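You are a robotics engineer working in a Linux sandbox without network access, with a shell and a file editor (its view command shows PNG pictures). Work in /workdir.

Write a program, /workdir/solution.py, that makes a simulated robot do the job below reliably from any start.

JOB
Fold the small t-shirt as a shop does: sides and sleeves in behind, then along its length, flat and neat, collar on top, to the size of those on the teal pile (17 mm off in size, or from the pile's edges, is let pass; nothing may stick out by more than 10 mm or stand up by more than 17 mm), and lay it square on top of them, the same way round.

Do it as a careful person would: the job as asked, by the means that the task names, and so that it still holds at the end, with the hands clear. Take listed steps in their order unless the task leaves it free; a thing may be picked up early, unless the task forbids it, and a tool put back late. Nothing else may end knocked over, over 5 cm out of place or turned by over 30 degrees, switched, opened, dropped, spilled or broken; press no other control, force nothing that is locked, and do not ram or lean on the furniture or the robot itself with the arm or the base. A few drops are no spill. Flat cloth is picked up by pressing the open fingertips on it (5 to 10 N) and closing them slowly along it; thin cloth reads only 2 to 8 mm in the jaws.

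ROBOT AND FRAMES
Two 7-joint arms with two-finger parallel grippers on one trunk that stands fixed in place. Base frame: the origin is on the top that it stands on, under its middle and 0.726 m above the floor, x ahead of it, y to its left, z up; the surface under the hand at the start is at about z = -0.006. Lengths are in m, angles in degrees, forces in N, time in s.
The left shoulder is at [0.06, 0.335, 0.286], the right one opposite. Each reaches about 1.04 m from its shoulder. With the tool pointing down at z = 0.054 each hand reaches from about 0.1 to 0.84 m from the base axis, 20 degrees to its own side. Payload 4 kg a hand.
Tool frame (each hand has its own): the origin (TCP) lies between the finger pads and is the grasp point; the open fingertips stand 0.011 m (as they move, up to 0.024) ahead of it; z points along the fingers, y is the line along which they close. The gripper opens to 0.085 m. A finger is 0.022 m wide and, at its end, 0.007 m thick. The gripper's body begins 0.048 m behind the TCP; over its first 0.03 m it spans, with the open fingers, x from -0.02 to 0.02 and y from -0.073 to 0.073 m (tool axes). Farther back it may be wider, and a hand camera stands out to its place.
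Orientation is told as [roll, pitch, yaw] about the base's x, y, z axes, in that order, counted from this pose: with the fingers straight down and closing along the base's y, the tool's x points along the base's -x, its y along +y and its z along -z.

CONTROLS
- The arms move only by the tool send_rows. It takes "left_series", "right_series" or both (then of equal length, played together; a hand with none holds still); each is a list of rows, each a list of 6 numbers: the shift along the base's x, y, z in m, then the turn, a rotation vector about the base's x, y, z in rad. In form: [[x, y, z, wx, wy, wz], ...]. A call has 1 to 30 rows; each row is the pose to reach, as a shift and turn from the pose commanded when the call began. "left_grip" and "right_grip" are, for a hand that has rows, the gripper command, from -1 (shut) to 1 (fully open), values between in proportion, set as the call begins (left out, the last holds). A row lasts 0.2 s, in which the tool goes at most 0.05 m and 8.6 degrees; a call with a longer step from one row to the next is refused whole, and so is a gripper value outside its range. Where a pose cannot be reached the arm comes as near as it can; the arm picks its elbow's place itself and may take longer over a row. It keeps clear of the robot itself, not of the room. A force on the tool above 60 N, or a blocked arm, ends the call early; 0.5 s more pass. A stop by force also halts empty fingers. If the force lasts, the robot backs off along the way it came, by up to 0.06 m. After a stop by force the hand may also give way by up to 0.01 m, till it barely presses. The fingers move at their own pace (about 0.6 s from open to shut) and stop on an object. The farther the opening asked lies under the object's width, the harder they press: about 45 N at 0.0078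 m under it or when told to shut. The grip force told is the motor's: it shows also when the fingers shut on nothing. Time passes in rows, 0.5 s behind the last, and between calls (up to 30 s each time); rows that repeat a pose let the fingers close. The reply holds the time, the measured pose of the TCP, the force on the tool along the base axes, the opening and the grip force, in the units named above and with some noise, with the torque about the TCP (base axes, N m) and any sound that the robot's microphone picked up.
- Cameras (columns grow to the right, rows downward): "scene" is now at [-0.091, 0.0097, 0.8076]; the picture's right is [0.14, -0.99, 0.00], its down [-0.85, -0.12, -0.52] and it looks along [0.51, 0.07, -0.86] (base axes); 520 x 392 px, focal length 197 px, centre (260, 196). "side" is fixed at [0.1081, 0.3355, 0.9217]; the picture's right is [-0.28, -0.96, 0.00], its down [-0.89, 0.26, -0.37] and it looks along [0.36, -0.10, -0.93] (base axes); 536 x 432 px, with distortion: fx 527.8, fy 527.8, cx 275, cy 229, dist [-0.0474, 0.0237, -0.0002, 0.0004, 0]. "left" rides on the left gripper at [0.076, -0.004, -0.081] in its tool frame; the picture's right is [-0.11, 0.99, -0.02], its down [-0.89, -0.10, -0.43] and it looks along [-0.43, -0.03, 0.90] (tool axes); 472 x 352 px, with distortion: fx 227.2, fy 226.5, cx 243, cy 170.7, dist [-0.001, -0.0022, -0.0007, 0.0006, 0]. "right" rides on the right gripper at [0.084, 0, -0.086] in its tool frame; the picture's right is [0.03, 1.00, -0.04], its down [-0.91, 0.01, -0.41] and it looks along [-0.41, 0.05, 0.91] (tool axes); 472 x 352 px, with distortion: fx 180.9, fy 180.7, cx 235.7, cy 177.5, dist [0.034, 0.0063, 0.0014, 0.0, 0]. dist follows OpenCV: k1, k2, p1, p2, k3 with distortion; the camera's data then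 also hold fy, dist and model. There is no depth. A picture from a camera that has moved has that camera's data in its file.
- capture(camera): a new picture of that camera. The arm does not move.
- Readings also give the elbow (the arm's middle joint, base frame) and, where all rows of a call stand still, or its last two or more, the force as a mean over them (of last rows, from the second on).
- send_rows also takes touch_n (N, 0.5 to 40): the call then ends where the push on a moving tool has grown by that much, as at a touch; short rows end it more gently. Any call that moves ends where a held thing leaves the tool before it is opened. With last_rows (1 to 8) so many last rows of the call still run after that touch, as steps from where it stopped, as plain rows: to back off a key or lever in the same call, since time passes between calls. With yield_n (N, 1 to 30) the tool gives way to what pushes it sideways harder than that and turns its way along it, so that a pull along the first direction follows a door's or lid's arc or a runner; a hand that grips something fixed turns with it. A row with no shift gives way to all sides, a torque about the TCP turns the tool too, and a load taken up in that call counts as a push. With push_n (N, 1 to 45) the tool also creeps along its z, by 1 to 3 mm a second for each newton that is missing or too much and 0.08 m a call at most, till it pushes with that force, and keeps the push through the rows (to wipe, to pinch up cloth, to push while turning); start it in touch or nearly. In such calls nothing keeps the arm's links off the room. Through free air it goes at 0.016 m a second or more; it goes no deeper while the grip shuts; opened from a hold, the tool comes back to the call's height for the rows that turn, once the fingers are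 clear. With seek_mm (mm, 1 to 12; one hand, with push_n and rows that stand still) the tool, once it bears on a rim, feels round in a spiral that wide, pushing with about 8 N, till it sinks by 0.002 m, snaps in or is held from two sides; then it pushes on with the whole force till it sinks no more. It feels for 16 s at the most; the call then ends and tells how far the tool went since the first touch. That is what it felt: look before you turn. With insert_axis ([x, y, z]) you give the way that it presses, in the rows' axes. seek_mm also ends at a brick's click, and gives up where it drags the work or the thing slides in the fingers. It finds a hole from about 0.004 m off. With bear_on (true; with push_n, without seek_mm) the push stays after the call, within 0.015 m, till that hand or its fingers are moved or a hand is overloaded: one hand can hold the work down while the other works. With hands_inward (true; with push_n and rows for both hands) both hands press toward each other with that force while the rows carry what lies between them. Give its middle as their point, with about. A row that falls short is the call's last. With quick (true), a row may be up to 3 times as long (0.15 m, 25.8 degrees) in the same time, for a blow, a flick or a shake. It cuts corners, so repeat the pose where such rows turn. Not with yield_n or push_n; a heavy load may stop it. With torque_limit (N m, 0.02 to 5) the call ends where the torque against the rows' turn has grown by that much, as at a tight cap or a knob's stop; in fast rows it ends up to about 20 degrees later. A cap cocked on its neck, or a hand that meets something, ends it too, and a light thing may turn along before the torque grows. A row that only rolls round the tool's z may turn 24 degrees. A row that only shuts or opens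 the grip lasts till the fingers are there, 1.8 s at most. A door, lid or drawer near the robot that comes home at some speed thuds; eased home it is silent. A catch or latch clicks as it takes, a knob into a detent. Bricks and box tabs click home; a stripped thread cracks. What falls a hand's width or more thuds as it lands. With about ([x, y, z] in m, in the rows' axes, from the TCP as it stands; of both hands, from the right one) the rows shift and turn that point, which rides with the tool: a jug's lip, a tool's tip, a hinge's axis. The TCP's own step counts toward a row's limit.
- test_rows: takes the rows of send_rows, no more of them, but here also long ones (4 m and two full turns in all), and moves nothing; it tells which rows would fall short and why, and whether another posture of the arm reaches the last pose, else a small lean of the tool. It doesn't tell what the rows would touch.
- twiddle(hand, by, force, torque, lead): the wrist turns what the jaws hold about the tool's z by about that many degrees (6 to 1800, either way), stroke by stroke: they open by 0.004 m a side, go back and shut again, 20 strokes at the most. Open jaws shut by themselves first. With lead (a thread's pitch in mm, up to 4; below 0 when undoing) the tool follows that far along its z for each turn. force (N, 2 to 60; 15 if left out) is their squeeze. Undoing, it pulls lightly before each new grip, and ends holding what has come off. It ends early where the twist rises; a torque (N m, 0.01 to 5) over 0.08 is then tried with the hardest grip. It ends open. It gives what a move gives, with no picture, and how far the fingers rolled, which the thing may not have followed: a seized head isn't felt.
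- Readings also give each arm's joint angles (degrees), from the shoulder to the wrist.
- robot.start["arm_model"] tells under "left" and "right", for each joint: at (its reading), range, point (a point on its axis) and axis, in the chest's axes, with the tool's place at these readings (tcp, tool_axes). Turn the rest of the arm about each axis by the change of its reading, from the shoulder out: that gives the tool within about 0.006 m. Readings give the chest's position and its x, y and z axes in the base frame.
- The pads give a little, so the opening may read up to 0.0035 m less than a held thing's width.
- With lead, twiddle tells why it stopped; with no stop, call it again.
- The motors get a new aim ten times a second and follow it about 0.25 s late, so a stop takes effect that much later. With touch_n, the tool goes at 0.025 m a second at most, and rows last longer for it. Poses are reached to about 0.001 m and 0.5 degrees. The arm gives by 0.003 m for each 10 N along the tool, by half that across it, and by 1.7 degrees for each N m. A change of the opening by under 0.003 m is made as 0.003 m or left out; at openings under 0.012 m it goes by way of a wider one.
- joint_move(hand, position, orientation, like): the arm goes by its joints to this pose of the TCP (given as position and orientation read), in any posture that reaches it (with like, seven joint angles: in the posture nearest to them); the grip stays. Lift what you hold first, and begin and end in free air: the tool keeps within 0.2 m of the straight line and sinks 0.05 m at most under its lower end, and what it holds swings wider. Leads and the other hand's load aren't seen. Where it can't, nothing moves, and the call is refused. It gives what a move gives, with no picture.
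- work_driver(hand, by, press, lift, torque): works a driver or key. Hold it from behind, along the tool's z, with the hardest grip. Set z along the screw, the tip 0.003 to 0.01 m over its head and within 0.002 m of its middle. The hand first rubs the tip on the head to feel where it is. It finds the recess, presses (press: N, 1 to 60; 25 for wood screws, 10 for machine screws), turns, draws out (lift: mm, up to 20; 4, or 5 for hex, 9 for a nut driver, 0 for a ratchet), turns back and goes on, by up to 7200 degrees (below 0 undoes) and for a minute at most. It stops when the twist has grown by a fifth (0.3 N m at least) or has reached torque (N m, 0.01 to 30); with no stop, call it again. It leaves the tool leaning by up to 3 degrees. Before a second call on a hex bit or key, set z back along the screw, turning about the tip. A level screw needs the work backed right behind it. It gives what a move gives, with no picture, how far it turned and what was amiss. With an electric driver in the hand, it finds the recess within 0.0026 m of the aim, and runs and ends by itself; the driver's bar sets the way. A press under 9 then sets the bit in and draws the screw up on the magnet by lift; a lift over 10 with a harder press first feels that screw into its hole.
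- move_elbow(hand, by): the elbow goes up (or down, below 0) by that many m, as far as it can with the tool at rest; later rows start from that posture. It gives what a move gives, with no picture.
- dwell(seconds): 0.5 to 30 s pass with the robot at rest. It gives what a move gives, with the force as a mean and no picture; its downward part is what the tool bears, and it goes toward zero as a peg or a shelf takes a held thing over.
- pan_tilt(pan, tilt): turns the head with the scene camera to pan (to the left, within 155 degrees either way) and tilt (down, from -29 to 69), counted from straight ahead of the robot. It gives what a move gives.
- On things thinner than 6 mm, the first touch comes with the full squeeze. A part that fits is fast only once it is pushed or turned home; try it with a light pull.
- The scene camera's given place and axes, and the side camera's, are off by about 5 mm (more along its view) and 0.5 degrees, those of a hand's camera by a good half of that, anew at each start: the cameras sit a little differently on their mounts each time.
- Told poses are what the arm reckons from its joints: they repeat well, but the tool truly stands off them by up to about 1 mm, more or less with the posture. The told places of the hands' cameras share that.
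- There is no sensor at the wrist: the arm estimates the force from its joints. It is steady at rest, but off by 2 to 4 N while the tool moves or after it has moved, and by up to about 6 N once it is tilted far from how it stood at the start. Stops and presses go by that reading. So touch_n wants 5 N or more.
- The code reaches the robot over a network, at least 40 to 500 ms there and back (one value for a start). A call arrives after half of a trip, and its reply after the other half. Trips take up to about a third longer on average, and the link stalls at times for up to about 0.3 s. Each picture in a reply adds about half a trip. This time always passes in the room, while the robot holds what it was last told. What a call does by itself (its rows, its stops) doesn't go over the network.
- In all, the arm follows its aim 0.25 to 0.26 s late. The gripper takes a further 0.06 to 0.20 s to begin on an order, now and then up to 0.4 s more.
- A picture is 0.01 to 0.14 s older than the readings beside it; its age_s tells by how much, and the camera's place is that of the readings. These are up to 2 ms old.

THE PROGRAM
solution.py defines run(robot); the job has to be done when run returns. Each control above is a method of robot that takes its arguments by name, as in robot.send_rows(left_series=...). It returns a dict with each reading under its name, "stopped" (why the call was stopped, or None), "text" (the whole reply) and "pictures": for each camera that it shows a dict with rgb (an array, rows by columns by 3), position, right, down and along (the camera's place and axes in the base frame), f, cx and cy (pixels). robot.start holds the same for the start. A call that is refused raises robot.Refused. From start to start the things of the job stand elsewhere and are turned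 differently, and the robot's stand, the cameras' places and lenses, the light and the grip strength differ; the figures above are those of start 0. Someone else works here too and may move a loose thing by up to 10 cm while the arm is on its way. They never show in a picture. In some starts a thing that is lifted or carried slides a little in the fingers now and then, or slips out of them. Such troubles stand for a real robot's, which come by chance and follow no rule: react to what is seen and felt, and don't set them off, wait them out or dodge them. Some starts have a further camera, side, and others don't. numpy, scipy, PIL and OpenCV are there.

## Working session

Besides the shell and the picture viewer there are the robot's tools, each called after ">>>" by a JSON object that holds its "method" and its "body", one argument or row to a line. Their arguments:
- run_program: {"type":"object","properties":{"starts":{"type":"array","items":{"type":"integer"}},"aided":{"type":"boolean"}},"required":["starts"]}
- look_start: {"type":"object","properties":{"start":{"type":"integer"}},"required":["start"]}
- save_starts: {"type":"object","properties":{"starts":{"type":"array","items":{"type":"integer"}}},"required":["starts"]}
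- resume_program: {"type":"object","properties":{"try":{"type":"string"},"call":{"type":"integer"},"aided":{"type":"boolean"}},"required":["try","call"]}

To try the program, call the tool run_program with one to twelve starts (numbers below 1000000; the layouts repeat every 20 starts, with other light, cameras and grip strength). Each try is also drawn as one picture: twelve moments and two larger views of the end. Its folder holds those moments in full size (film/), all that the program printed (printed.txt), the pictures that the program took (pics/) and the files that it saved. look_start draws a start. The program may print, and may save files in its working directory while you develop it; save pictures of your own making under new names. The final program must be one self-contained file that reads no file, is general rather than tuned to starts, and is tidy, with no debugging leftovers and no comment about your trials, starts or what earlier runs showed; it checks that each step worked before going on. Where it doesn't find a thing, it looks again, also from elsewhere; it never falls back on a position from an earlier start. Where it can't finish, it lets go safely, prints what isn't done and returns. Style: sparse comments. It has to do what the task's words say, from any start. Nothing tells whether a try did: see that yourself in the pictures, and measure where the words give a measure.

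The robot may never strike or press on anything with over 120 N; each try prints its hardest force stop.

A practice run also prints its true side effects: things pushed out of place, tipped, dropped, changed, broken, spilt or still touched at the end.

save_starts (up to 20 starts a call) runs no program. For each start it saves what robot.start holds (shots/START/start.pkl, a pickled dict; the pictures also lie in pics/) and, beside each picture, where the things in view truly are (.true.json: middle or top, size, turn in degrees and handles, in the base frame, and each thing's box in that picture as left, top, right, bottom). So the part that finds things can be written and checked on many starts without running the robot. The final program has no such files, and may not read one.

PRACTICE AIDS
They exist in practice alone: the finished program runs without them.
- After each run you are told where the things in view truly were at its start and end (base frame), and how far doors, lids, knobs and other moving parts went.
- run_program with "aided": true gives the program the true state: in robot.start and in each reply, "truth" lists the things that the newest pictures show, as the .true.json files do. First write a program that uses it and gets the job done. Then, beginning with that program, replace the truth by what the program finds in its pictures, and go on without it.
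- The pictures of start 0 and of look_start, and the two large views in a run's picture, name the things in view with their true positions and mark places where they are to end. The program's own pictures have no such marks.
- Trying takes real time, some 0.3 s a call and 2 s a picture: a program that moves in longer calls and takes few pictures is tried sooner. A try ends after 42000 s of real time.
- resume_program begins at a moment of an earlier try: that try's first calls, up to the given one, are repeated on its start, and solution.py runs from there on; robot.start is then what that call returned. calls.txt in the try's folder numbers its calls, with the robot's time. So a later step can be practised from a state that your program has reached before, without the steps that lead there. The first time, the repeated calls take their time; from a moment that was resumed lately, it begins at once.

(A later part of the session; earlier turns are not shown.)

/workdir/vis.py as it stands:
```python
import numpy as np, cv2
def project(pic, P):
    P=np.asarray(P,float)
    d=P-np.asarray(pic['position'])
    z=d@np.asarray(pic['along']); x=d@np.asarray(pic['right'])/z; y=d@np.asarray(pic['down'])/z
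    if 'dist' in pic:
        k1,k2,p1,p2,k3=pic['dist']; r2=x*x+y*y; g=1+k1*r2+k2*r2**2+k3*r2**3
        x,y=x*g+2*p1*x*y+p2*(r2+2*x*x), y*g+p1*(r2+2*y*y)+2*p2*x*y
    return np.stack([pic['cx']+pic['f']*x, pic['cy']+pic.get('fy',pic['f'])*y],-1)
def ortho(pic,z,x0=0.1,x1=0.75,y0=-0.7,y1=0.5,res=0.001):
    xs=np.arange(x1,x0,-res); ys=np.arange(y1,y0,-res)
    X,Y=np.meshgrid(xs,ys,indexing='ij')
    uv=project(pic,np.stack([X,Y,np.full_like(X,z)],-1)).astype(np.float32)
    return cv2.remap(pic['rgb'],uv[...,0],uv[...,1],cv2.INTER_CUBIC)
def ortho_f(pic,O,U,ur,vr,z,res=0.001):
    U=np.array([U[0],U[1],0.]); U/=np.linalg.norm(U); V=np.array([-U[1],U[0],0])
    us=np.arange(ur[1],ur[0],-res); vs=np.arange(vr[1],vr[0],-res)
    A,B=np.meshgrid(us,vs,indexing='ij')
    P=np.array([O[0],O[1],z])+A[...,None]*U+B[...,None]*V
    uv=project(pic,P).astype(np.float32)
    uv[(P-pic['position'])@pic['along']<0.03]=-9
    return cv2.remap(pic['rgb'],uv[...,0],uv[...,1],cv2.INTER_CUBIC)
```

>>> {"method": "run_program", "body": {
  "starts": [0,7,13,2,11,6,17,10,8,12],
  "aided": true
}}

```text
start 0: the program ran to its end; ended at 124 s after 58 calls; force stops 0; side effects: none; picture: runs/007_start0/film.png
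truly, at the start (base frame, m): small t-shirt middle [0.431, 0.106, 0.0], its own corners (two of the hem, then the upper outer ends) [[0.255, -0.119, 0.0], [0.162, 0.201, 0.0], [0.47, 0.38, 0.001], [0.611, -0.104, 0.001]], the middle of its top edge [0.625, 0.163, 0.0], 100% lying open; easter banner middle [0.387, 0.481, 0.067], turned -72.0 degrees; checked napkin middle [0.544, 0.618, 0.005], its own corners [[0.436, 0.724, -0.005], [0.464, 0.51, -0.005], [0.65, 0.5, -0.005], [0.615, 0.733, -0.005]], 48% lying open; banner block middle [0.379, 0.507, 0.006], turned -72.0 degrees; dark red mat middle [0.438, 0.126, -0.004], turned -85.0 degrees; plaster lamb middle [0.25, 0.495, 0.034], turned -160.0 degrees; square basket middle [0.28, 0.69, 0.009], turned -85.0 degrees; folded t-shirt middle [0.398, -0.35, 0.024]
truly, at the end (base frame, m): small t-shirt middle [0.369, -0.347, 0.046], its own corners (two of the hem, then the upper outer ends) [[0.45, -0.258, 0.041], [0.474, -0.336, 0.045], [0.367, -0.265, 0.052], [0.412, -0.397, 0.048]], the middle of its top edge [0.478, -0.304, 0.036], 25% lying open; dark red mat middle [0.438, 0.126, -0.004], turned -85.0 degrees; folded t-shirt middle [0.397, -0.349, 0.023]; folded t-shirt middle [0.405, -0.354, 0.004]

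start 7: the program ran to its end; ended at 122 s after 59 calls; force stops 0; side effects: none; picture: runs/007_start7/film.png
truly, at the start (base frame, m): small t-shirt middle [0.444, 0.017, -0.002], its own corners (two of the hem, then the upper outer ends) [[0.245, -0.188, -0.003], [0.186, 0.14, -0.002], [0.512, 0.285, -0.002], [0.601, -0.211, -0.002]], the middle of its top edge [0.643, 0.053, -0.003], 100% lying open; easter banner middle [0.415, 0.363, 0.065], turned -93.0 degrees; dark red mat middle [0.46, -0.01, -0.006], turned -84.0 degrees; banner block middle [0.416, 0.391, 0.004], turned -93.0 degrees; plaster lamb middle [0.279, 0.363, 0.032], turned -177.0 degrees; folded t-shirt middle [0.406, -0.476, 0.021]; folded t-shirt middle [0.414, -0.478, 0.001]
truly, at the end (base frame, m): small t-shirt middle [0.362, -0.496, 0.042], its own corners (two of the hem, then the upper outer ends) [[0.423, -0.405, 0.035], [0.464, -0.473, 0.043], [0.355, -0.432, 0.046], [0.414, -0.546, 0.051]], the middle of its top edge [0.466, -0.436, 0.034], 27% lying open; dark red mat middle [0.46, -0.01, -0.006], turned -84.0 degrees; folded t-shirt middle [0.406, -0.476, 0.02]; folded t-shirt middle [0.414, -0.478, 0.001]

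start 13: the program ran to its end; ended at 133 s after 59 calls; force stops 0; side effects: none; picture: runs/007_start13/film.png
truly, at the start (base frame, m): small t-shirt middle [0.452, 0.011, 0.006], its own corners (two of the hem, then the upper outer ends) [[0.225, -0.162, 0.005], [0.216, 0.171, 0.006], [0.56, 0.266, 0.006], [0.574, -0.238, 0.006]], the middle of its top edge [0.655, 0.016, 0.005], 100% lying open; easter banner middle [0.457, 0.389, 0.073], turned -97.0 degrees; dark red mat middle [0.458, 0.012, 0.002], turned -92.0 degrees; banner block middle [0.46, 0.417, 0.012], turned -97.0 degrees; plaster lamb middle [0.342, 0.423, 0.04], turned 167.0 degrees; folded t-shirt middle [0.315, -0.413, 0.029]; checked napkin middle [0.654, 0.481, 0.011], its own corners [[0.568, 0.606, 0.0], [0.555, 0.39, 0.0], [0.736, 0.346, 0.0], [0.746, 0.581, 0.0]], 48% lying open; folded t-shirt middle [0.32, -0.42, 0.009]; square basket middle [0.423, 0.588, 0.015], turned -94.0 degrees
truly, at the end (base frame, m): small t-shirt middle [0.384, -0.426, 0.044], its own corners (two of the hem, then the upper outer ends) [[0.448, -0.4, 0.001], [0.434, -0.452, 0.001], [0.434, -0.377, 0.049], [0.406, -0.491, 0.05]], the middle of its top edge [0.476, -0.455, 0.003], 25% lying open; dark red mat middle [0.458, 0.012, 0.002], turned -92.0 degrees; folded t-shirt middle [0.312, -0.412, 0.029]; folded t-shirt middle [0.317, -0.419, 0.011]

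start 2: the program ran to its end; ended at 130 s after 58 calls; force stops 0; side effects: none; picture: runs/007_start2/film.png
truly, at the start (base frame, m): small t-shirt middle [0.423, 0.158, 0.003], its own corners (two of the hem, then the upper outer ends) [[0.218, -0.041, 0.003], [0.169, 0.289, 0.003], [0.499, 0.424, 0.004], [0.573, -0.075, 0.004]], the middle of its top edge [0.623, 0.188, 0.003], 100% lying open; easter banner middle [0.403, 0.506, 0.07], turned -100.0 degrees; dark red mat middle [0.401, 0.126, -0.001], turned -88.0 degrees; banner block middle [0.407, 0.533, 0.009], turned -100.0 degrees; plaster lamb middle [0.281, 0.508, 0.037], turned -136.0 degrees; checked napkin middle [0.584, 0.614, 0.009], its own corners [[0.484, 0.727, -0.002], [0.497, 0.512, -0.002], [0.681, 0.489, -0.002], [0.663, 0.724, -0.002]], 48% lying open; square basket middle [0.329, 0.707, 0.012], turned -81.0 degrees; folded t-shirt middle [0.458, -0.336, 0.027]; folded t-shirt middle [0.46, -0.344, 0.007]
truly, at the end (base frame, m): small t-shirt middle [0.428, -0.336, 0.05], its own corners (two of the hem, then the upper outer ends) [[0.545, -0.352, 0.051], [0.479, -0.412, 0.038], [0.411, -0.441, 0.052], [0.401, -0.387, 0.057]], the middle of its top edge [0.527, -0.395, 0.046], 31% lying open; dark red mat middle [0.401, 0.126, -0.001], turned -88.0 degrees; folded t-shirt middle [0.458, -0.336, 0.026]; easter banner middle [0.403, 0.506, 0.07], turned -100.0 degrees; folded t-shirt middle [0.46, -0.344, 0.007]; banner block middle [0.407, 0.533, 0.009], turned -100.0 degrees; plaster lamb middle [0.281, 0.508, 0.037], turned -136.0 degrees; checked napkin middle [0.584, 0.614, 0.009], its own corners [[0.484, 0.727, -0.002], [0.497, 0.512, -0.002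], [0.681, 0.489, -0.002], [0.663, 0.724, -0.002]], 48% lying open

start 11: the program ran to its end; ended at 130 s after 58 calls; force stops 0; side effects: none; picture: runs/007_start11/film.png
truly, at the start (base frame, m): small t-shirt middle [0.466, 0.079, 0.0], its own corners (two of the hem, then the upper outer ends) [[0.226, -0.075, 0.0], [0.243, 0.257, 0.0], [0.594, 0.325, 0.001], [0.567, -0.179, 0.001]], the middle of its top edge [0.668, 0.068, 0.0], 100% lying open; easter banner middle [0.532, 0.454, 0.067], turned -49.0 degrees; banner block middle [0.514, 0.475, 0.006], turned -49.0 degrees; plaster lamb middle [0.372, 0.486, 0.034], turned 169.0 degrees; dark red mat middle [0.431, 0.1, -0.004], turned -98.0 degrees; folded t-shirt middle [0.429, -0.338, 0.024]; checked napkin middle [0.691, 0.552, 0.005], its own corners [[0.609, 0.68, -0.006], [0.589, 0.465, -0.006], [0.768, 0.414, -0.006], [0.786, 0.649, -0.006]], 48% lying open; folded t-shirt middle [0.435, -0.344, 0.004]; square basket middle [0.431, 0.679, 0.009], turned -80.0 degrees
truly, at the end (base frame, m): small t-shirt middle [0.409, -0.322, 0.044], its own corners (two of the hem, then the upper outer ends) [[0.518, -0.298, 0.044], [0.498, -0.469, 0.013], [0.439, -0.259, 0.042], [0.41, -0.376, 0.043]], the middle of its top edge [0.517, -0.338, 0.042], 30% lying open; dark red mat middle [0.431, 0.1, -0.004], turned -98.0 degrees; folded t-shirt middle [0.429, -0.335, 0.022]; folded t-shirt middle [0.435, -0.343, 0.003]; easter banner middle [0.532, 0.454, 0.067], turned -49.0 degrees; plaster lamb middle [0.372, 0.486, 0.034], turned 169.0 degrees; banner block middle [0.514, 0.475, 0.006], turned -49.0 degrees

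start 6: the program ran to its end; ended at 116 s after 58 calls; force stops 0; side effects: none; picture: runs/007_start6/film.png
truly, at the start (base frame, m): small t-shirt middle [0.434, -0.099, -0.001], its own corners (two of the hem, then the upper outer ends) [[0.208, -0.273, -0.002], [0.196, 0.059, -0.001], [0.539, 0.157, -0.001], [0.557, -0.347, -0.001]], the middle of its top edge [0.636, -0.092, -0.002], 100% lying open; easter banner middle [0.476, 0.307, 0.066], turned -91.0 degrees; dark red mat middle [0.412, -0.078, -0.005], turned -93.0 degrees; banner block middle [0.477, 0.335, 0.005], turned -91.0 degrees; folded t-shirt middle [0.315, -0.518, 0.022]; plaster lamb middle [0.309, 0.318, 0.033], turned -167.0 degrees; folded t-shirt middle [0.321, -0.524, 0.002]; checked napkin middle [0.629, 0.393, 0.004], its own corners [[0.542, 0.517, -0.007], [0.531, 0.301, -0.007], [0.712, 0.258, -0.007], [0.72, 0.493, -0.007]], 48% lying open
truly, at the end (base frame, m): small t-shirt middle [0.299, -0.479, 0.044], its own corners (two of the hem, then the upper outer ends) [[0.425, -0.424, 0.015], [0.398, -0.508, 0.045], [0.333, -0.429, 0.025], [0.31, -0.535, 0.046]], the middle of its top edge [0.413, -0.465, 0.06], 22% lying open; dark red mat middle [0.412, -0.078, -0.005], turned -93.0 degrees; folded t-shirt middle [0.314, -0.527, 0.026]; folded t-shirt middle [0.32, -0.524, 0.002]; plaster lamb middle [0.309, 0.318, 0.033], turned -167.0 degrees; easter banner middle [0.476, 0.307, 0.066], turned -91.0 degrees; banner block middle [0.477, 0.335, 0.005], turned -91.0 degrees

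start 17: the program ran to its end; ended at 122 s after 58 calls; force stops 0; side effects: none; picture: runs/007_start17/film.png
truly, at the start (base frame, m): small t-shirt middle [0.411, -0.018, 0.004], its own corners (two of the hem, then the upper outer ends) [[0.166, -0.165, 0.003], [0.194, 0.167, 0.004], [0.547, 0.223, 0.005], [0.504, -0.28, 0.005]], the middle of its top edge [0.613, -0.035, 0.003], 100% lying open; folded t-shirt middle [0.386, -0.479, 0.027]; easter banner middle [0.447, 0.35, 0.071], turned -97.0 degrees; folded t-shirt middle [0.384, -0.487, 0.007]; dark red mat middle [0.378, -0.007, 0.0], turned -97.0 degrees; banner block middle [0.45, 0.378, 0.01], turned -97.0 degrees; plaster lamb middle [0.33, 0.391, 0.038], turned -176.0 degrees
truly, at the end (base frame, m): small t-shirt middle [0.381, -0.451, 0.047], its own corners (two of the hem, then the upper outer ends) [[0.515, -0.502, 0.006], [0.39, -0.568, 0.048], [0.423, -0.433, 0.058], [0.432, -0.439, 0.063]], the middle of its top edge [0.434, -0.541, 0.046], 30% lying open; dark red mat middle [0.378, -0.007, 0.0], turned -97.0 degrees; folded t-shirt middle [0.377, -0.483, 0.03]; folded t-shirt middle [0.383, -0.487, 0.007]; easter banner middle [0.447, 0.35, 0.071], turned -97.0 degrees; banner block middle [0.45, 0.378, 0.01], turned -97.0 degrees; plaster lamb middle [0.33, 0.391, 0.038], turned -176.0 degrees

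start 10: the program ran to its end; ended at 129 s after 58 calls; force stops 0; side effects: none; picture: runs/007_start10/film.png
truly, at the start (base frame, m): small t-shirt middle [0.472, -0.092, 0.003], its own corners (two of the hem, then the upper outer ends) [[0.288, -0.31, 0.002], [0.206, 0.012, 0.003], [0.52, 0.181, 0.003], [0.645, -0.308, 0.003]], the middle of its top edge [0.668, -0.042, 0.002], 100% lying open; easter banner middle [0.424, 0.296, 0.07], turned -83.0 degrees; banner block middle [0.42, 0.323, 0.009], turned -83.0 degrees; dark red mat middle [0.405, -0.069, -0.001], turned -85.0 degrees; plaster lamb middle [0.306, 0.314, 0.037], turned -173.0 degrees; folded t-shirt middle [0.476, -0.547, 0.026]; checked napkin middle [0.595, 0.432, 0.008], its own corners [[0.486, 0.538, -0.003], [0.515, 0.324, -0.003], [0.7, 0.314, -0.003], [0.666, 0.547, -0.003]], 48% lying open; folded t-shirt middle [0.479, -0.555, 0.006]
truly, at the end (base frame, m): small t-shirt middle [0.478, -0.509, 0.049], its own corners (two of the hem, then the upper outer ends) [[0.612, -0.501, 0.031], [0.562, -0.577, 0.047], [0.525, -0.474, 0.025], [0.468, -0.56, 0.049]], the middle of its top edge [0.583, -0.547, 0.061], 23% lying open; dark red mat middle [0.405, -0.069, -0.001], turned -85.0 degrees; folded t-shirt middle [0.472, -0.555, 0.03]; folded t-shirt middle [0.479, -0.555, 0.006]; easter banner middle [0.424, 0.296, 0.07], turned -83.0 degrees; banner block middle [0.42, 0.323, 0.009], turned -83.0 degrees; plaster lamb middle [0.306, 0.314, 0.037], turned -173.0 degrees

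start 8: the program ran to its end; ended at 131 s after 59 calls; force stops 0; side effects: none; picture: runs/007_start8/film.png
truly, at the start (base frame, m): small t-shirt middle [0.432, 0.025, 0.003], its own corners (two of the hem, then the upper outer ends) [[0.215, -0.16, 0.003], [0.187, 0.171, 0.003], [0.525, 0.286, 0.004], [0.567, -0.217, 0.004]], the middle of its top edge [0.634, 0.042, 0.003], 100% lying open; easter banner middle [0.471, 0.405, 0.07], turned -75.0 degrees; banner block middle [0.464, 0.432, 0.009], turned -75.0 degrees; dark red mat middle [0.41, 0.043, -0.001], turned -92.0 degrees; plaster lamb middle [0.313, 0.433, 0.037], turned 175.0 degrees; checked napkin middle [0.634, 0.505, 0.008], its own corners [[0.545, 0.628, -0.003], [0.537, 0.412, -0.003], [0.718, 0.371, -0.003], [0.723, 0.606, -0.003]], 48% lying open; folded t-shirt middle [0.487, -0.421, 0.027]; folded t-shirt middle [0.491, -0.428, 0.007]
truly, at the end (base frame, m): small t-shirt middle [0.416, -0.318, 0.028], its own corners (two of the hem, then the upper outer ends) [[0.565, -0.435, 0.048], [0.476, -0.329, 0.062], [0.437, -0.255, 0.026], [0.345, -0.25, 0.011]], the middle of its top edge [0.373, -0.166, 0.003], 31% lying open; dark red mat middle [0.41, 0.043, -0.001], turned -92.0 degrees; folded t-shirt middle [0.49, -0.422, 0.026]; folded t-shirt middle [0.491, -0.429, 0.007]; easter banner middle [0.471, 0.405, 0.07], turned -75.0 degrees

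start 12: the program ran to its end; ended at 121 s after 59 calls; force stops 0; side effects: none; picture: runs/007_start12/film.png
truly, at the start (base frame, m): small t-shirt middle [0.477, 0.001, 0.002], its own corners (two of the hem, then the upper outer ends) [[0.244, -0.165, 0.001], [0.246, 0.168, 0.002], [0.592, 0.252, 0.002], [0.59, -0.252, 0.002]], the middle of its top edge [0.679, 0.0, 0.001], 100% lying open; easter banner middle [0.528, 0.364, 0.068], turned -77.0 degrees; banner block middle [0.522, 0.391, 0.007], turned -77.0 degrees; folded t-shirt middle [0.477, -0.436, 0.025]; dark red mat middle [0.443, 0.005, -0.003], turned -95.0 degrees; plaster lamb middle [0.358, 0.398, 0.035], turned -158.0 degrees; folded t-shirt middle [0.482, -0.443, 0.005]; checked napkin middle [0.689, 0.459, 0.007], its own corners [[0.606, 0.586, -0.004], [0.588, 0.371, -0.004], [0.767, 0.321, -0.004], [0.783, 0.556, -0.004]], 48% lying open; square basket middle [0.44, 0.576, 0.01], turned -91.0 degrees
truly, at the end (base frame, m): small t-shirt middle [0.401, -0.362, 0.03], its own corners (two of the hem, then the upper outer ends) [[0.453, -0.476, 0.066], [0.434, -0.485, 0.048], [0.418, -0.275, 0.017], [0.312, -0.32, 0.017]], the middle of its top edge [0.346, -0.217, 0.001], 33% lying open; dark red mat middle [0.443, 0.005, -0.003], turned -95.0 degrees; folded t-shirt middle [0.478, -0.436, 0.025]; folded t-shirt middle [0.482, -0.443, 0.005]; easter banner middle [0.528, 0.364, 0.068], turned -77.0 degrees
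```

```bash
cd /workdir && ls && ls dev && cat dev/stages.py && python3 dev/stages.py 007 && for d in runs/007_start*; do echo $d; grep -E "NOTE|bundle|hem width|^end" $d/log.txt | cut -c1-250; done
```

```text
a.png
b.png
dev
m0.png
m1.png
m2.png
m3.png
pics
runs
shots
solution.py
start0
vis.py
e1.py
e2.py
e3.py
e4.py
fake.py
lib0.py
lib1.py
lib2.py
lib3.py
libv.py
mont.py
stages.py
import sys, pickle, glob, os, numpy as np, cv2
sys.path.insert(0,'/workdir')
from vis import *
run=sys.argv[1]; cols=[]
for d in sorted(glob.glob(f'/workdir/runs/{run}_start*'),key=lambda x:int(x.split('start')[1])):
    O,U,V=pickle.load(open(d+'/frame.pk','rb')); col=[]
    for n,ur,z in (('a1',(-.03,.48),.006),('b2',(.18,.5),.012),('d',(-.05,.31),.012)):
        try:
            p=pickle.load(open(f'{d}/{n}_right.pkl','rb'))
            if n=='d': O,U,V=pickle.load(open(d+'/pile.pk','rb'))
            im=ortho_f(p,O,U,ur,(-.14,.14),O[2]+z,0.0014)
        except Exception as e: im=np.zeros((len(np.arange(ur[1],ur[0],-.0014)),len(np.arange(.14,-.14,-.0014)),3),np.uint8)
        col.append(im)
    col=np.vstack(col); cv2.putText(col,d.split('start')[1],(3,18),0,.6,(255,255,0),2); cols.append(col)
cv2.imwrite('/workdir/a.png',np.hstack(cols)[:,:,::-1])
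runs/007_start0
hem width 0.08100000000000024 -0.08399999999999991
bundle 0.08800000000000024 -0.08999999999999991 0.21800000000000028 0.4310000000000005 0.4430000000000005
end [{'name': 'small t-shirt', 'centre': [0.369, -0.347, 0.046], 'corners': [[0.454, -0.237, 0.044], [0.257, -0.308, 0.059], [0.311, -0.451, 0.054], [0.506, -0.379, 0.045]], 'top_z': 0.076, 'own_corners': [[0.45, -0.258, 0.041], [0.474, -0.336, 0.045
runs/007_start10
hem width 0.09000000000000025 -0.08699999999999991
bundle 0.09000000000000025 -0.08899999999999991 0.21600000000000028 0.4310000000000005 0.4430000000000005
end [{'name': 'small t-shirt', 'centre': [0.478, -0.509, 0.049], 'corners': [[0.401, -0.435, 0.048], [0.365, -0.536, 0.063], [0.522, -0.629, 0.047], [0.609, -0.485, 0.022]], 'top_z': 0.082, 'own_corners': [[0.612, -0.501, 0.031], [0.562, -0.577, 0.04
runs/007_start11
hem width 0.08400000000000024 -0.09499999999999992
bundle 0.08900000000000025 -0.09599999999999992 0.21700000000000028 0.4320000000000005 0.4460000000000005
end [{'name': 'small t-shirt', 'centre': [0.409, -0.322, 0.044], 'corners': [[0.52, -0.241, 0.04], [0.332, -0.223, 0.06], [0.31, -0.391, 0.034], [0.498, -0.469, 0.013]], 'top_z': 0.075, 'own_corners': [[0.518, -0.298, 0.044], [0.498, -0.469, 0.013], 
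runs/007_start12
hem width 0.08400000000000024 -0.08799999999999991
bundle 0.09100000000000025 -0.08799999999999991 0.21500000000000027 0.4310000000000005 0.4440000000000005
end [{'name': 'small t-shirt', 'centre': [0.401, -0.362, 0.03], 'corners': [[0.395, -0.19, 0.001], [0.258, -0.245, 0.004], [0.434, -0.485, 0.048], [0.567, -0.438, 0.045]], 'top_z': 0.086, 'own_corners': [[0.453, -0.476, 0.066], [0.434, -0.485, 0.048]
runs/007_start13
hem width 0.08900000000000025 -0.09199999999999992
bundle 0.09000000000000025 -0.09099999999999991 0.21500000000000027 0.4320000000000005 0.4460000000000005
end [{'name': 'small t-shirt', 'centre': [0.384, -0.426, 0.044], 'corners': [[0.319, -0.321, 0.05], [0.272, -0.483, 0.054], [0.455, -0.538, 0.004], [0.496, -0.372, 0.002]], 'top_z': 0.07, 'own_corners': [[0.448, -0.4, 0.001], [0.434, -0.452, 0.001], 
runs/007_start17
hem width 0.09100000000000025 -0.09199999999999992
bundle 0.09300000000000025 -0.09499999999999992 0.22000000000000028 0.4370000000000005 0.4500000000000005
end [{'name': 'small t-shirt', 'centre': [0.381, -0.451, 0.047], 'corners': [[0.413, -0.352, 0.025], [0.245, -0.423, 0.048], [0.328, -0.591, 0.036], [0.524, -0.497, 0.007]], 'top_z': 0.074, 'own_corners': [[0.515, -0.502, 0.006], [0.39, -0.568, 0.048
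runs/007_start2
NOTE 15 ['left hand out of reach, approached as far as the arm can: row 11 (row 11: the arm would meet the other arm; short by 0.008 m and 1.0 degrees)']
hem width 0.08900000000000025 -0.08399999999999991
bundle 0.08600000000000024 -0.08999999999999991 0.21100000000000027 0.4300000000000005 0.4440000000000005
end [{'name': 'small t-shirt', 'centre': [0.428, -0.336, 0.05], 'corners': [[0.422, -0.198, 0.063], [0.321, -0.364, 0.038], [0.449, -0.473, 0.048], [0.572, -0.305, 0.052]], 'top_z': 0.082, 'own_corners': [[0.545, -0.352, 0.051], [0.479, -0.412, 0.038
runs/007_start6
hem width 0.08400000000000024 -0.08799999999999991
bundle 0.08800000000000024 -0.08799999999999991 0.21300000000000027 0.4300000000000005 0.4440000000000005
end [{'name': 'small t-shirt', 'centre': [0.299, -0.479, 0.044], 'corners': [[0.428, -0.422, 0.028], [0.209, -0.431, 0.035], [0.198, -0.545, 0.057], [0.384, -0.574, 0.042]], 'top_z': 0.074, 'own_corners': [[0.425, -0.424, 0.015], [0.398, -0.508, 0.04
runs/007_start7
hem width 0.08500000000000024 -0.09099999999999991
bundle 0.09400000000000025 -0.09399999999999992 0.21900000000000028 0.4330000000000005 0.4460000000000005
end [{'name': 'small t-shirt', 'centre': [0.362, -0.496, 0.042], 'corners': [[0.431, -0.374, 0.041], [0.239, -0.472, 0.051], [0.323, -0.617, 0.043], [0.502, -0.508, 0.044]], 'top_z': 0.065, 'own_corners': [[0.423, -0.405, 0.035], [0.464, -0.473, 0.04
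runs/007_start8
hem width 0.07900000000000024 -0.09599999999999992
bundle 0.08700000000000024 -0.09699999999999992 0.21900000000000028 0.4320000000000005 0.4460000000000005
end [{'name': 'small t-shirt', 'centre': [0.416, -0.318, 0.028], 'corners': [[0.421, -0.153, 0.003], [0.287, -0.17, 0.011], [0.535, -0.459, 0.053], [0.586, -0.397, 0.047]], 'top_z': 0.086, 'own_corners': [[0.565, -0.435, 0.048], [0.476, -0.329, 0.062
```

```bash
cd /workdir && cat dev/lib0.py dev/lib1.py dev/lib2.py dev/libv.py dev/lib3.py
```

```text
import time, pickle
import numpy as np, cv2
from scipy.spatial.transform import Rotation as Rot
R0 = np.diag([-1.0, 1.0, -1.0])
UP = np.array([0, 0, 1.0])
def Rz(a): return Rot.from_euler('z', a, degrees=True).as_matrix()
def Rax(ax, a):
    ax = np.asarray(ax, float)
    return Rot.from_rotvec(ax / np.linalg.norm(ax) * np.radians(a)).as_matrix()
def down(yaw): return Rz(yaw) @ R0
def grip(w): return float(np.clip(w / 0.085 * 2 - 1, -1, 1))

def say(*a):
    with open('log.txt', 'a') as f: print(*a, file=f)

class Bot:
    def __init__(s, robot):
        s.r = robot; s.last = robot.start; s.n = 0; s.t0 = time.time()
        s.model = robot.start.get('arm_model')
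    def pos(s, h): return np.array(s.last[h + '_position'], float)
    def rot(s, h): return Rot.from_euler('xyz', s.last[h + '_orientation'], degrees=True).as_matrix() @ R0
    def q(s, h): return np.array(s.last[h + '_joint angles'], float)
    def log(s, tag, hands=('left', 'right')):
        L = s.last
        for h in hands:
            say(f"[{s.n}] t={L['clock']:.1f} {tag} {h[0]} p={L[h+'_position']} o={L[h+'_orientation']} F={L[h+'_contact_force']} w={L[h+'_grip_width']} g={L[h+'_grasp_force']} q={np.round(L[h+'_joint angles']).astype(int).tolist()} {L['stopped'] or ''}")
    def call(s, name, **k):
        r = getattr(s.r, name)(**k); s.n += 1
        if 'left_position' in r: s.last = r
        odd = [l for l in r['text'].split('\n') if not l.startswith(('left_', 'right_', 'chest', 'head', 'clock', 'left joints', 'right joints', 'pictures'))]
        if odd and name != 'capture': say('NOTE', s.n, odd)
        return r
    def shot(s, cam, name):
        p = s.call('capture', camera=cam)['pictures'][cam]
        pickle.dump(p, open(f'{name}_{cam}.pkl', 'wb'))
        return p
    def path(s, paths, grips={}, tag='', **k):
        n = max(len(p) for p in paths.values())
        for i in range(0, n, 30):
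            a = dict(k)
            for h, P in paths.items():
                P = list(P) + [P[-1]] * (n - len(P))
                p0, r0 = s.pos(h), s.rot(h)
                a[h + '_series'] = [[float(v) for v in np.r_[p - p0, Rot.from_matrix(r @ r0.T).as_rotvec()]] for p, r in P[i:i + 30]]
                if h in grips and i == 0: a[h + '_grip'] = grip(grips[h])
            r = s.call('send_rows', **a)
            if r['stopped']: break
        s.log(tag, list(paths))
        return r
    def line(s, h, p, r=None, step=0.04, turn=7.5, n=None, start=None):
        p0, r0 = start or (s.pos(h), s.rot(h))
        r = r0 if r is None else r
        w = Rot.from_matrix(r @ r0.T).as_rotvec()
        n = n or max(1, int(np.ceil(max(np.linalg.norm(p - p0) / step, np.degrees(np.linalg.norm(w)) / turn))))
        return [(p0 + (p - p0) * t, Rot.from_rotvec(w * t).as_matrix() @ r0) for t in np.arange(1, n + 1) / n]
    def move(s, goals, step=0.04, grips={}, tag='move', **k):
        n = max(len(s.line(h, np.array(p, float), r, step)) for h, (p, r) in goals.items())
        return s.path({h: s.line(h, np.array(p, float), r, n=n) for h, (p, r) in goals.items()}, grips, tag, **k)
    def still(s, hands, n=1, grips={}, tag='still', **k):
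        a = dict(k)
        for h in hands:
            a[h + '_series'] = [[0.0] * 6] * n
            if h in grips: a[h + '_grip'] = grip(grips[h])
        r = s.call('send_rows', **a); s.log(tag, hands); return r
    def jmove(s, h, p, r, like=None):
        o = Rot.from_matrix(r @ R0.T).as_euler('xyz', degrees=True)
        k = {} if like is None else {'like': [float(v) for v in like]}
        rr = s.call('joint_move', hand=h, position=[float(v) for v in p], orientation=[float(v) for v in o], **k); s.log('jmove', [h]); return rr
SHOULDER = {'left': np.array([0.06, 0.335, 0.286]), 'right': np.array([0.06, -0.335, 0.286])}
TIP = 0.024
def unit(v):
    v = np.asarray(v, float); return v / np.linalg.norm(v)
def frame(e, tilt=0.0, toward=None):
    x = unit(e); z = unit(-UP + x * x[2])
    if tilt:
        side = np.cross(x, z); side = side if side @ toward > 0 else -side
        z = z * np.cos(np.radians(tilt)) + side * np.sin(np.radians(tilt))
    return np.stack([x, np.cross(z, x), z], 1)
def tcp(tip, R): return (tip - TIP * R[:, 2], R)
def yaw_of(R):
    d = Rot.from_matrix(R @ R0.T).as_quat()
    return np.degrees(2 * np.arctan2(d[2], d[3]))
def wrist_turn(h, p, R):
    w = p - 0.31 * R[:, 2] - SHOULDER[h]
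    k = 30 if h == 'left' else -30
    return (yaw_of(R) - np.degrees(np.arctan2(w[1], w[0])) - k) % 360 - 180 + k, np.degrees(np.arctan2(w[1], w[0]))
def travel(b, goals, grips={}, step=0.048, tag='travel'):
    plan = {}; n = 1
    for h, (p, R) in goals.items():
        p = np.array(p, float); p0, r0 = b.pos(h), b.rot(h)
        y0, y1 = sum(wrist_turn(h, p0, r0)) + 180, sum(wrist_turn(h, p, R)) + 180
        j7 = b.q(h)[6] * (1 if h == 'right' else -1)
        if abs(j7 - wrist_turn(h, p0, r0)[0]) > 180: y0 += 360 * np.sign(j7)
        t0 = Rot.from_matrix(r0 @ down(y0).T).as_rotvec(); t1 = Rot.from_matrix(R @ down(y1).T).as_rotvec()
        plan[h] = (p0, p, y0, y1, t0, t1)
        n = max(n, int(np.ceil(np.linalg.norm(p - p0) / step)), int(np.ceil(np.hypot(y1 - y0, np.degrees(np.linalg.norm(t1 - t0))) / 8)))
    return b.path({h: [(p0 + (p - p0) * t, Rot.from_rotvec(t0 + (t1 - t0) * t).as_matrix() @ down(y0 + (y1 - y0) * t)) for t in np.arange(1, n + 1) / n] for h, (p0, p, y0, y1, t0, t1) in plan.items()}, grips, tag)
def truth(r, name):
    return [o for o in r['truth'] if o['name'] == name]
def shirt_frame(sh, z):
    C = np.array(sh['own_corners']); O = (C[0] + C[1]) / 2
    V = (C[1] - C[0]) + (C[2] - C[3]); V[2] = 0; V = unit(V); U = np.cross(V, UP); O[2] = z
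    return O, U, V
def start_no():
    import os, re
    return int(re.search(r'start(\d+)', os.getcwd()).group(1))
OTHER = {'left': 'right', 'right': 'left'}
HAND = 0.3335
def lean(h, tip, R):
    for _ in range(12):
        w = tip - HAND * R[:, 2]; w0 = w.copy()
        d = w - SHOULDER[h]; n = np.linalg.norm(d)
        w = SHOULDER[h] + d / n * np.clip(n, 0.275, 0.705)
        d = (w - SHOULDER[OTHER[h]]) * [1, 1, 0]; n = np.linalg.norm(d)
        w = w + d / n * max(0.21 - n, 0)
        if np.linalg.norm(w - w0) < 5e-4: break
        R = Rot.from_rotvec(np.cross(R[:, 2], unit(tip - w))).as_matrix() @ R
    return R
def pose(h, tip, R): return tcp(tip, lean(h, tip, R))
def low_corner(R, w): return abs(R[2, 1]) * (w / 2 + 0.007) + abs(R[2, 0]) * 0.011
def dense(b, paths, step=0.045, turn=8.0):
    out = {h: [] for h in paths}; prev = {h: (b.pos(h), b.rot(h)) for h in paths}
    for i in range(len(next(iter(paths.values())))):
        n = max(len(b.line(h, *paths[h][i], step=step, turn=turn, start=prev[h])) for h in paths)
        for h in paths:
            out[h] += b.line(h, *paths[h][i], n=n, start=prev[h]); prev[h] = paths[h][i]
    return out
def edge_grasp(b, G, w, inside, tilt, steps, thick=0.002, press=0.0015):
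    Rs = {h: lean(h, p, frame(e, tilt, -n)) for h, (p, n, e) in G.items()}
    def at(h, ww, z):
        p, n, e = G[h]; R = Rs[h]; st = -R[:, 2] @ n
        extra = max(0, thick - max(st, 0) * (ww + 0.007))
        return tcp(p + n * (ww / 2 * np.sqrt(1 - st * st) - inside) + UP * (z + low_corner(R, ww) + 0.5 * extra), R)
    travel(b, {h: at(h, w, 0.05) for h in G}, {h: w for h in G})
    b.path({h: [at(h, w, z) for z in (0.03, 0.015, 0.007, 0.003, 0.0, -press)] for h in G}, tag='down')
    ws = np.linspace(w, 0.004, steps + 1)
    for k in range(steps):
        a = {}
        for h in G:
            sh = at(h, ws[k + 1], 0)[0] - at(h, ws[k], 0)[0]
            a[h + '_series'] = [[*map(float, sh), 0, 0, 0]]; a[h + '_grip'] = grip(max(ws[k + 1], 0.0125) if k < steps - 1 else 0)
        b.call('send_rows', **a); b.log('close', list(G))
def tip_of(b, h): return b.pos(h) + TIP * b.rot(h)[:, 2]
def release(b, dirs, w=0.02, wipe=0.035):
    b.still(list(dirs), 1, {h: w for h in dirs}, tag='open')
    b.path(dense(b, {h: [pose(h, tip_of(b, h) + d * wipe * a + UP * z, b.rot(h)) for a, z in ((0.3, 0.0), (0.65, 0.002), (1, 0.008), (1, 0.04), (1, 0.08))] for h, d in dirs.items()}), tag='off')
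def survey(b, name, c, yaw):
    travel(b, {'right': pose('right', np.r_[c[:2] + [0.03, -0.03], 0.22], down(180)), 'left': pose('left', np.array([0.42, max(c[1] + 0.25, 0.2), 0.22]), down(-110))}, {'left': 0.085, 'right': 0.085})
    b.shot('right', name); b.shot('left', name); say(name, truth(b.last, 'small t-shirt'))
def project(pic, P):
    P=np.asarray(P,float)
    d=P-np.asarray(pic['position'])
    z=d@np.asarray(pic['along']); x=d@np.asarray(pic['right'])/z; y=d@np.asarray(pic['down'])/z
    if 'dist' in pic:
        k1,k2,p1,p2,k3=pic['dist']; r2=x*x+y*y; g=1+k1*r2+k2*r2**2+k3*r2**3
        x,y=x*g+2*p1*x*y+p2*(r2+2*x*x), y*g+p1*(r2+2*y*y)+2*p2*x*y
    return np.stack([pic['cx']+pic['f']*x, pic['cy']+pic.get('fy',pic['f'])*y],-1)
def teal(rgb):
    c = cv2.GaussianBlur(rgb.astype(np.float32), (0, 0), 0.8)
    return (np.minimum(c[..., 1], c[..., 2] * 1.2) - c[..., 0]) / (c[..., 1] + c[..., 0] + 20) > 0.17
def extents(pic, O, U, V, z, c):
    us = np.arange(-0.1, 0.55, 0.001); vs = np.arange(-0.2, 0.2, 0.001); A, B = np.meshgrid(us, vs, indexing='ij')
    uv = project(pic, O + A[..., None] * U + B[..., None] * V + z * UP).astype(np.float32)
    m = cv2.remap(teal(pic['rgb']).astype(np.uint8), uv[..., 0], uv[..., 1], cv2.INTER_NEAREST)
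    n, lab = cv2.connectedComponents(m); m = lab == lab[int((c[0] + 0.1) * 1000), int((c[1] + 0.2) * 1000)]
    return A[m], B[m]
def survey(b, name, c, U, z=0.2):
    travel(b, {'right': pose('right', np.r_[c[:2], z], frame(U)), 'left': pose('left', np.array([0.42, max(c[1] + 0.28, 0.2), 0.2]), down(-130))}, {'left': 0.085, 'right': 0.085})
    p = b.shot('right', name); say(name, truth(b.last, 'small t-shirt')); return p
```

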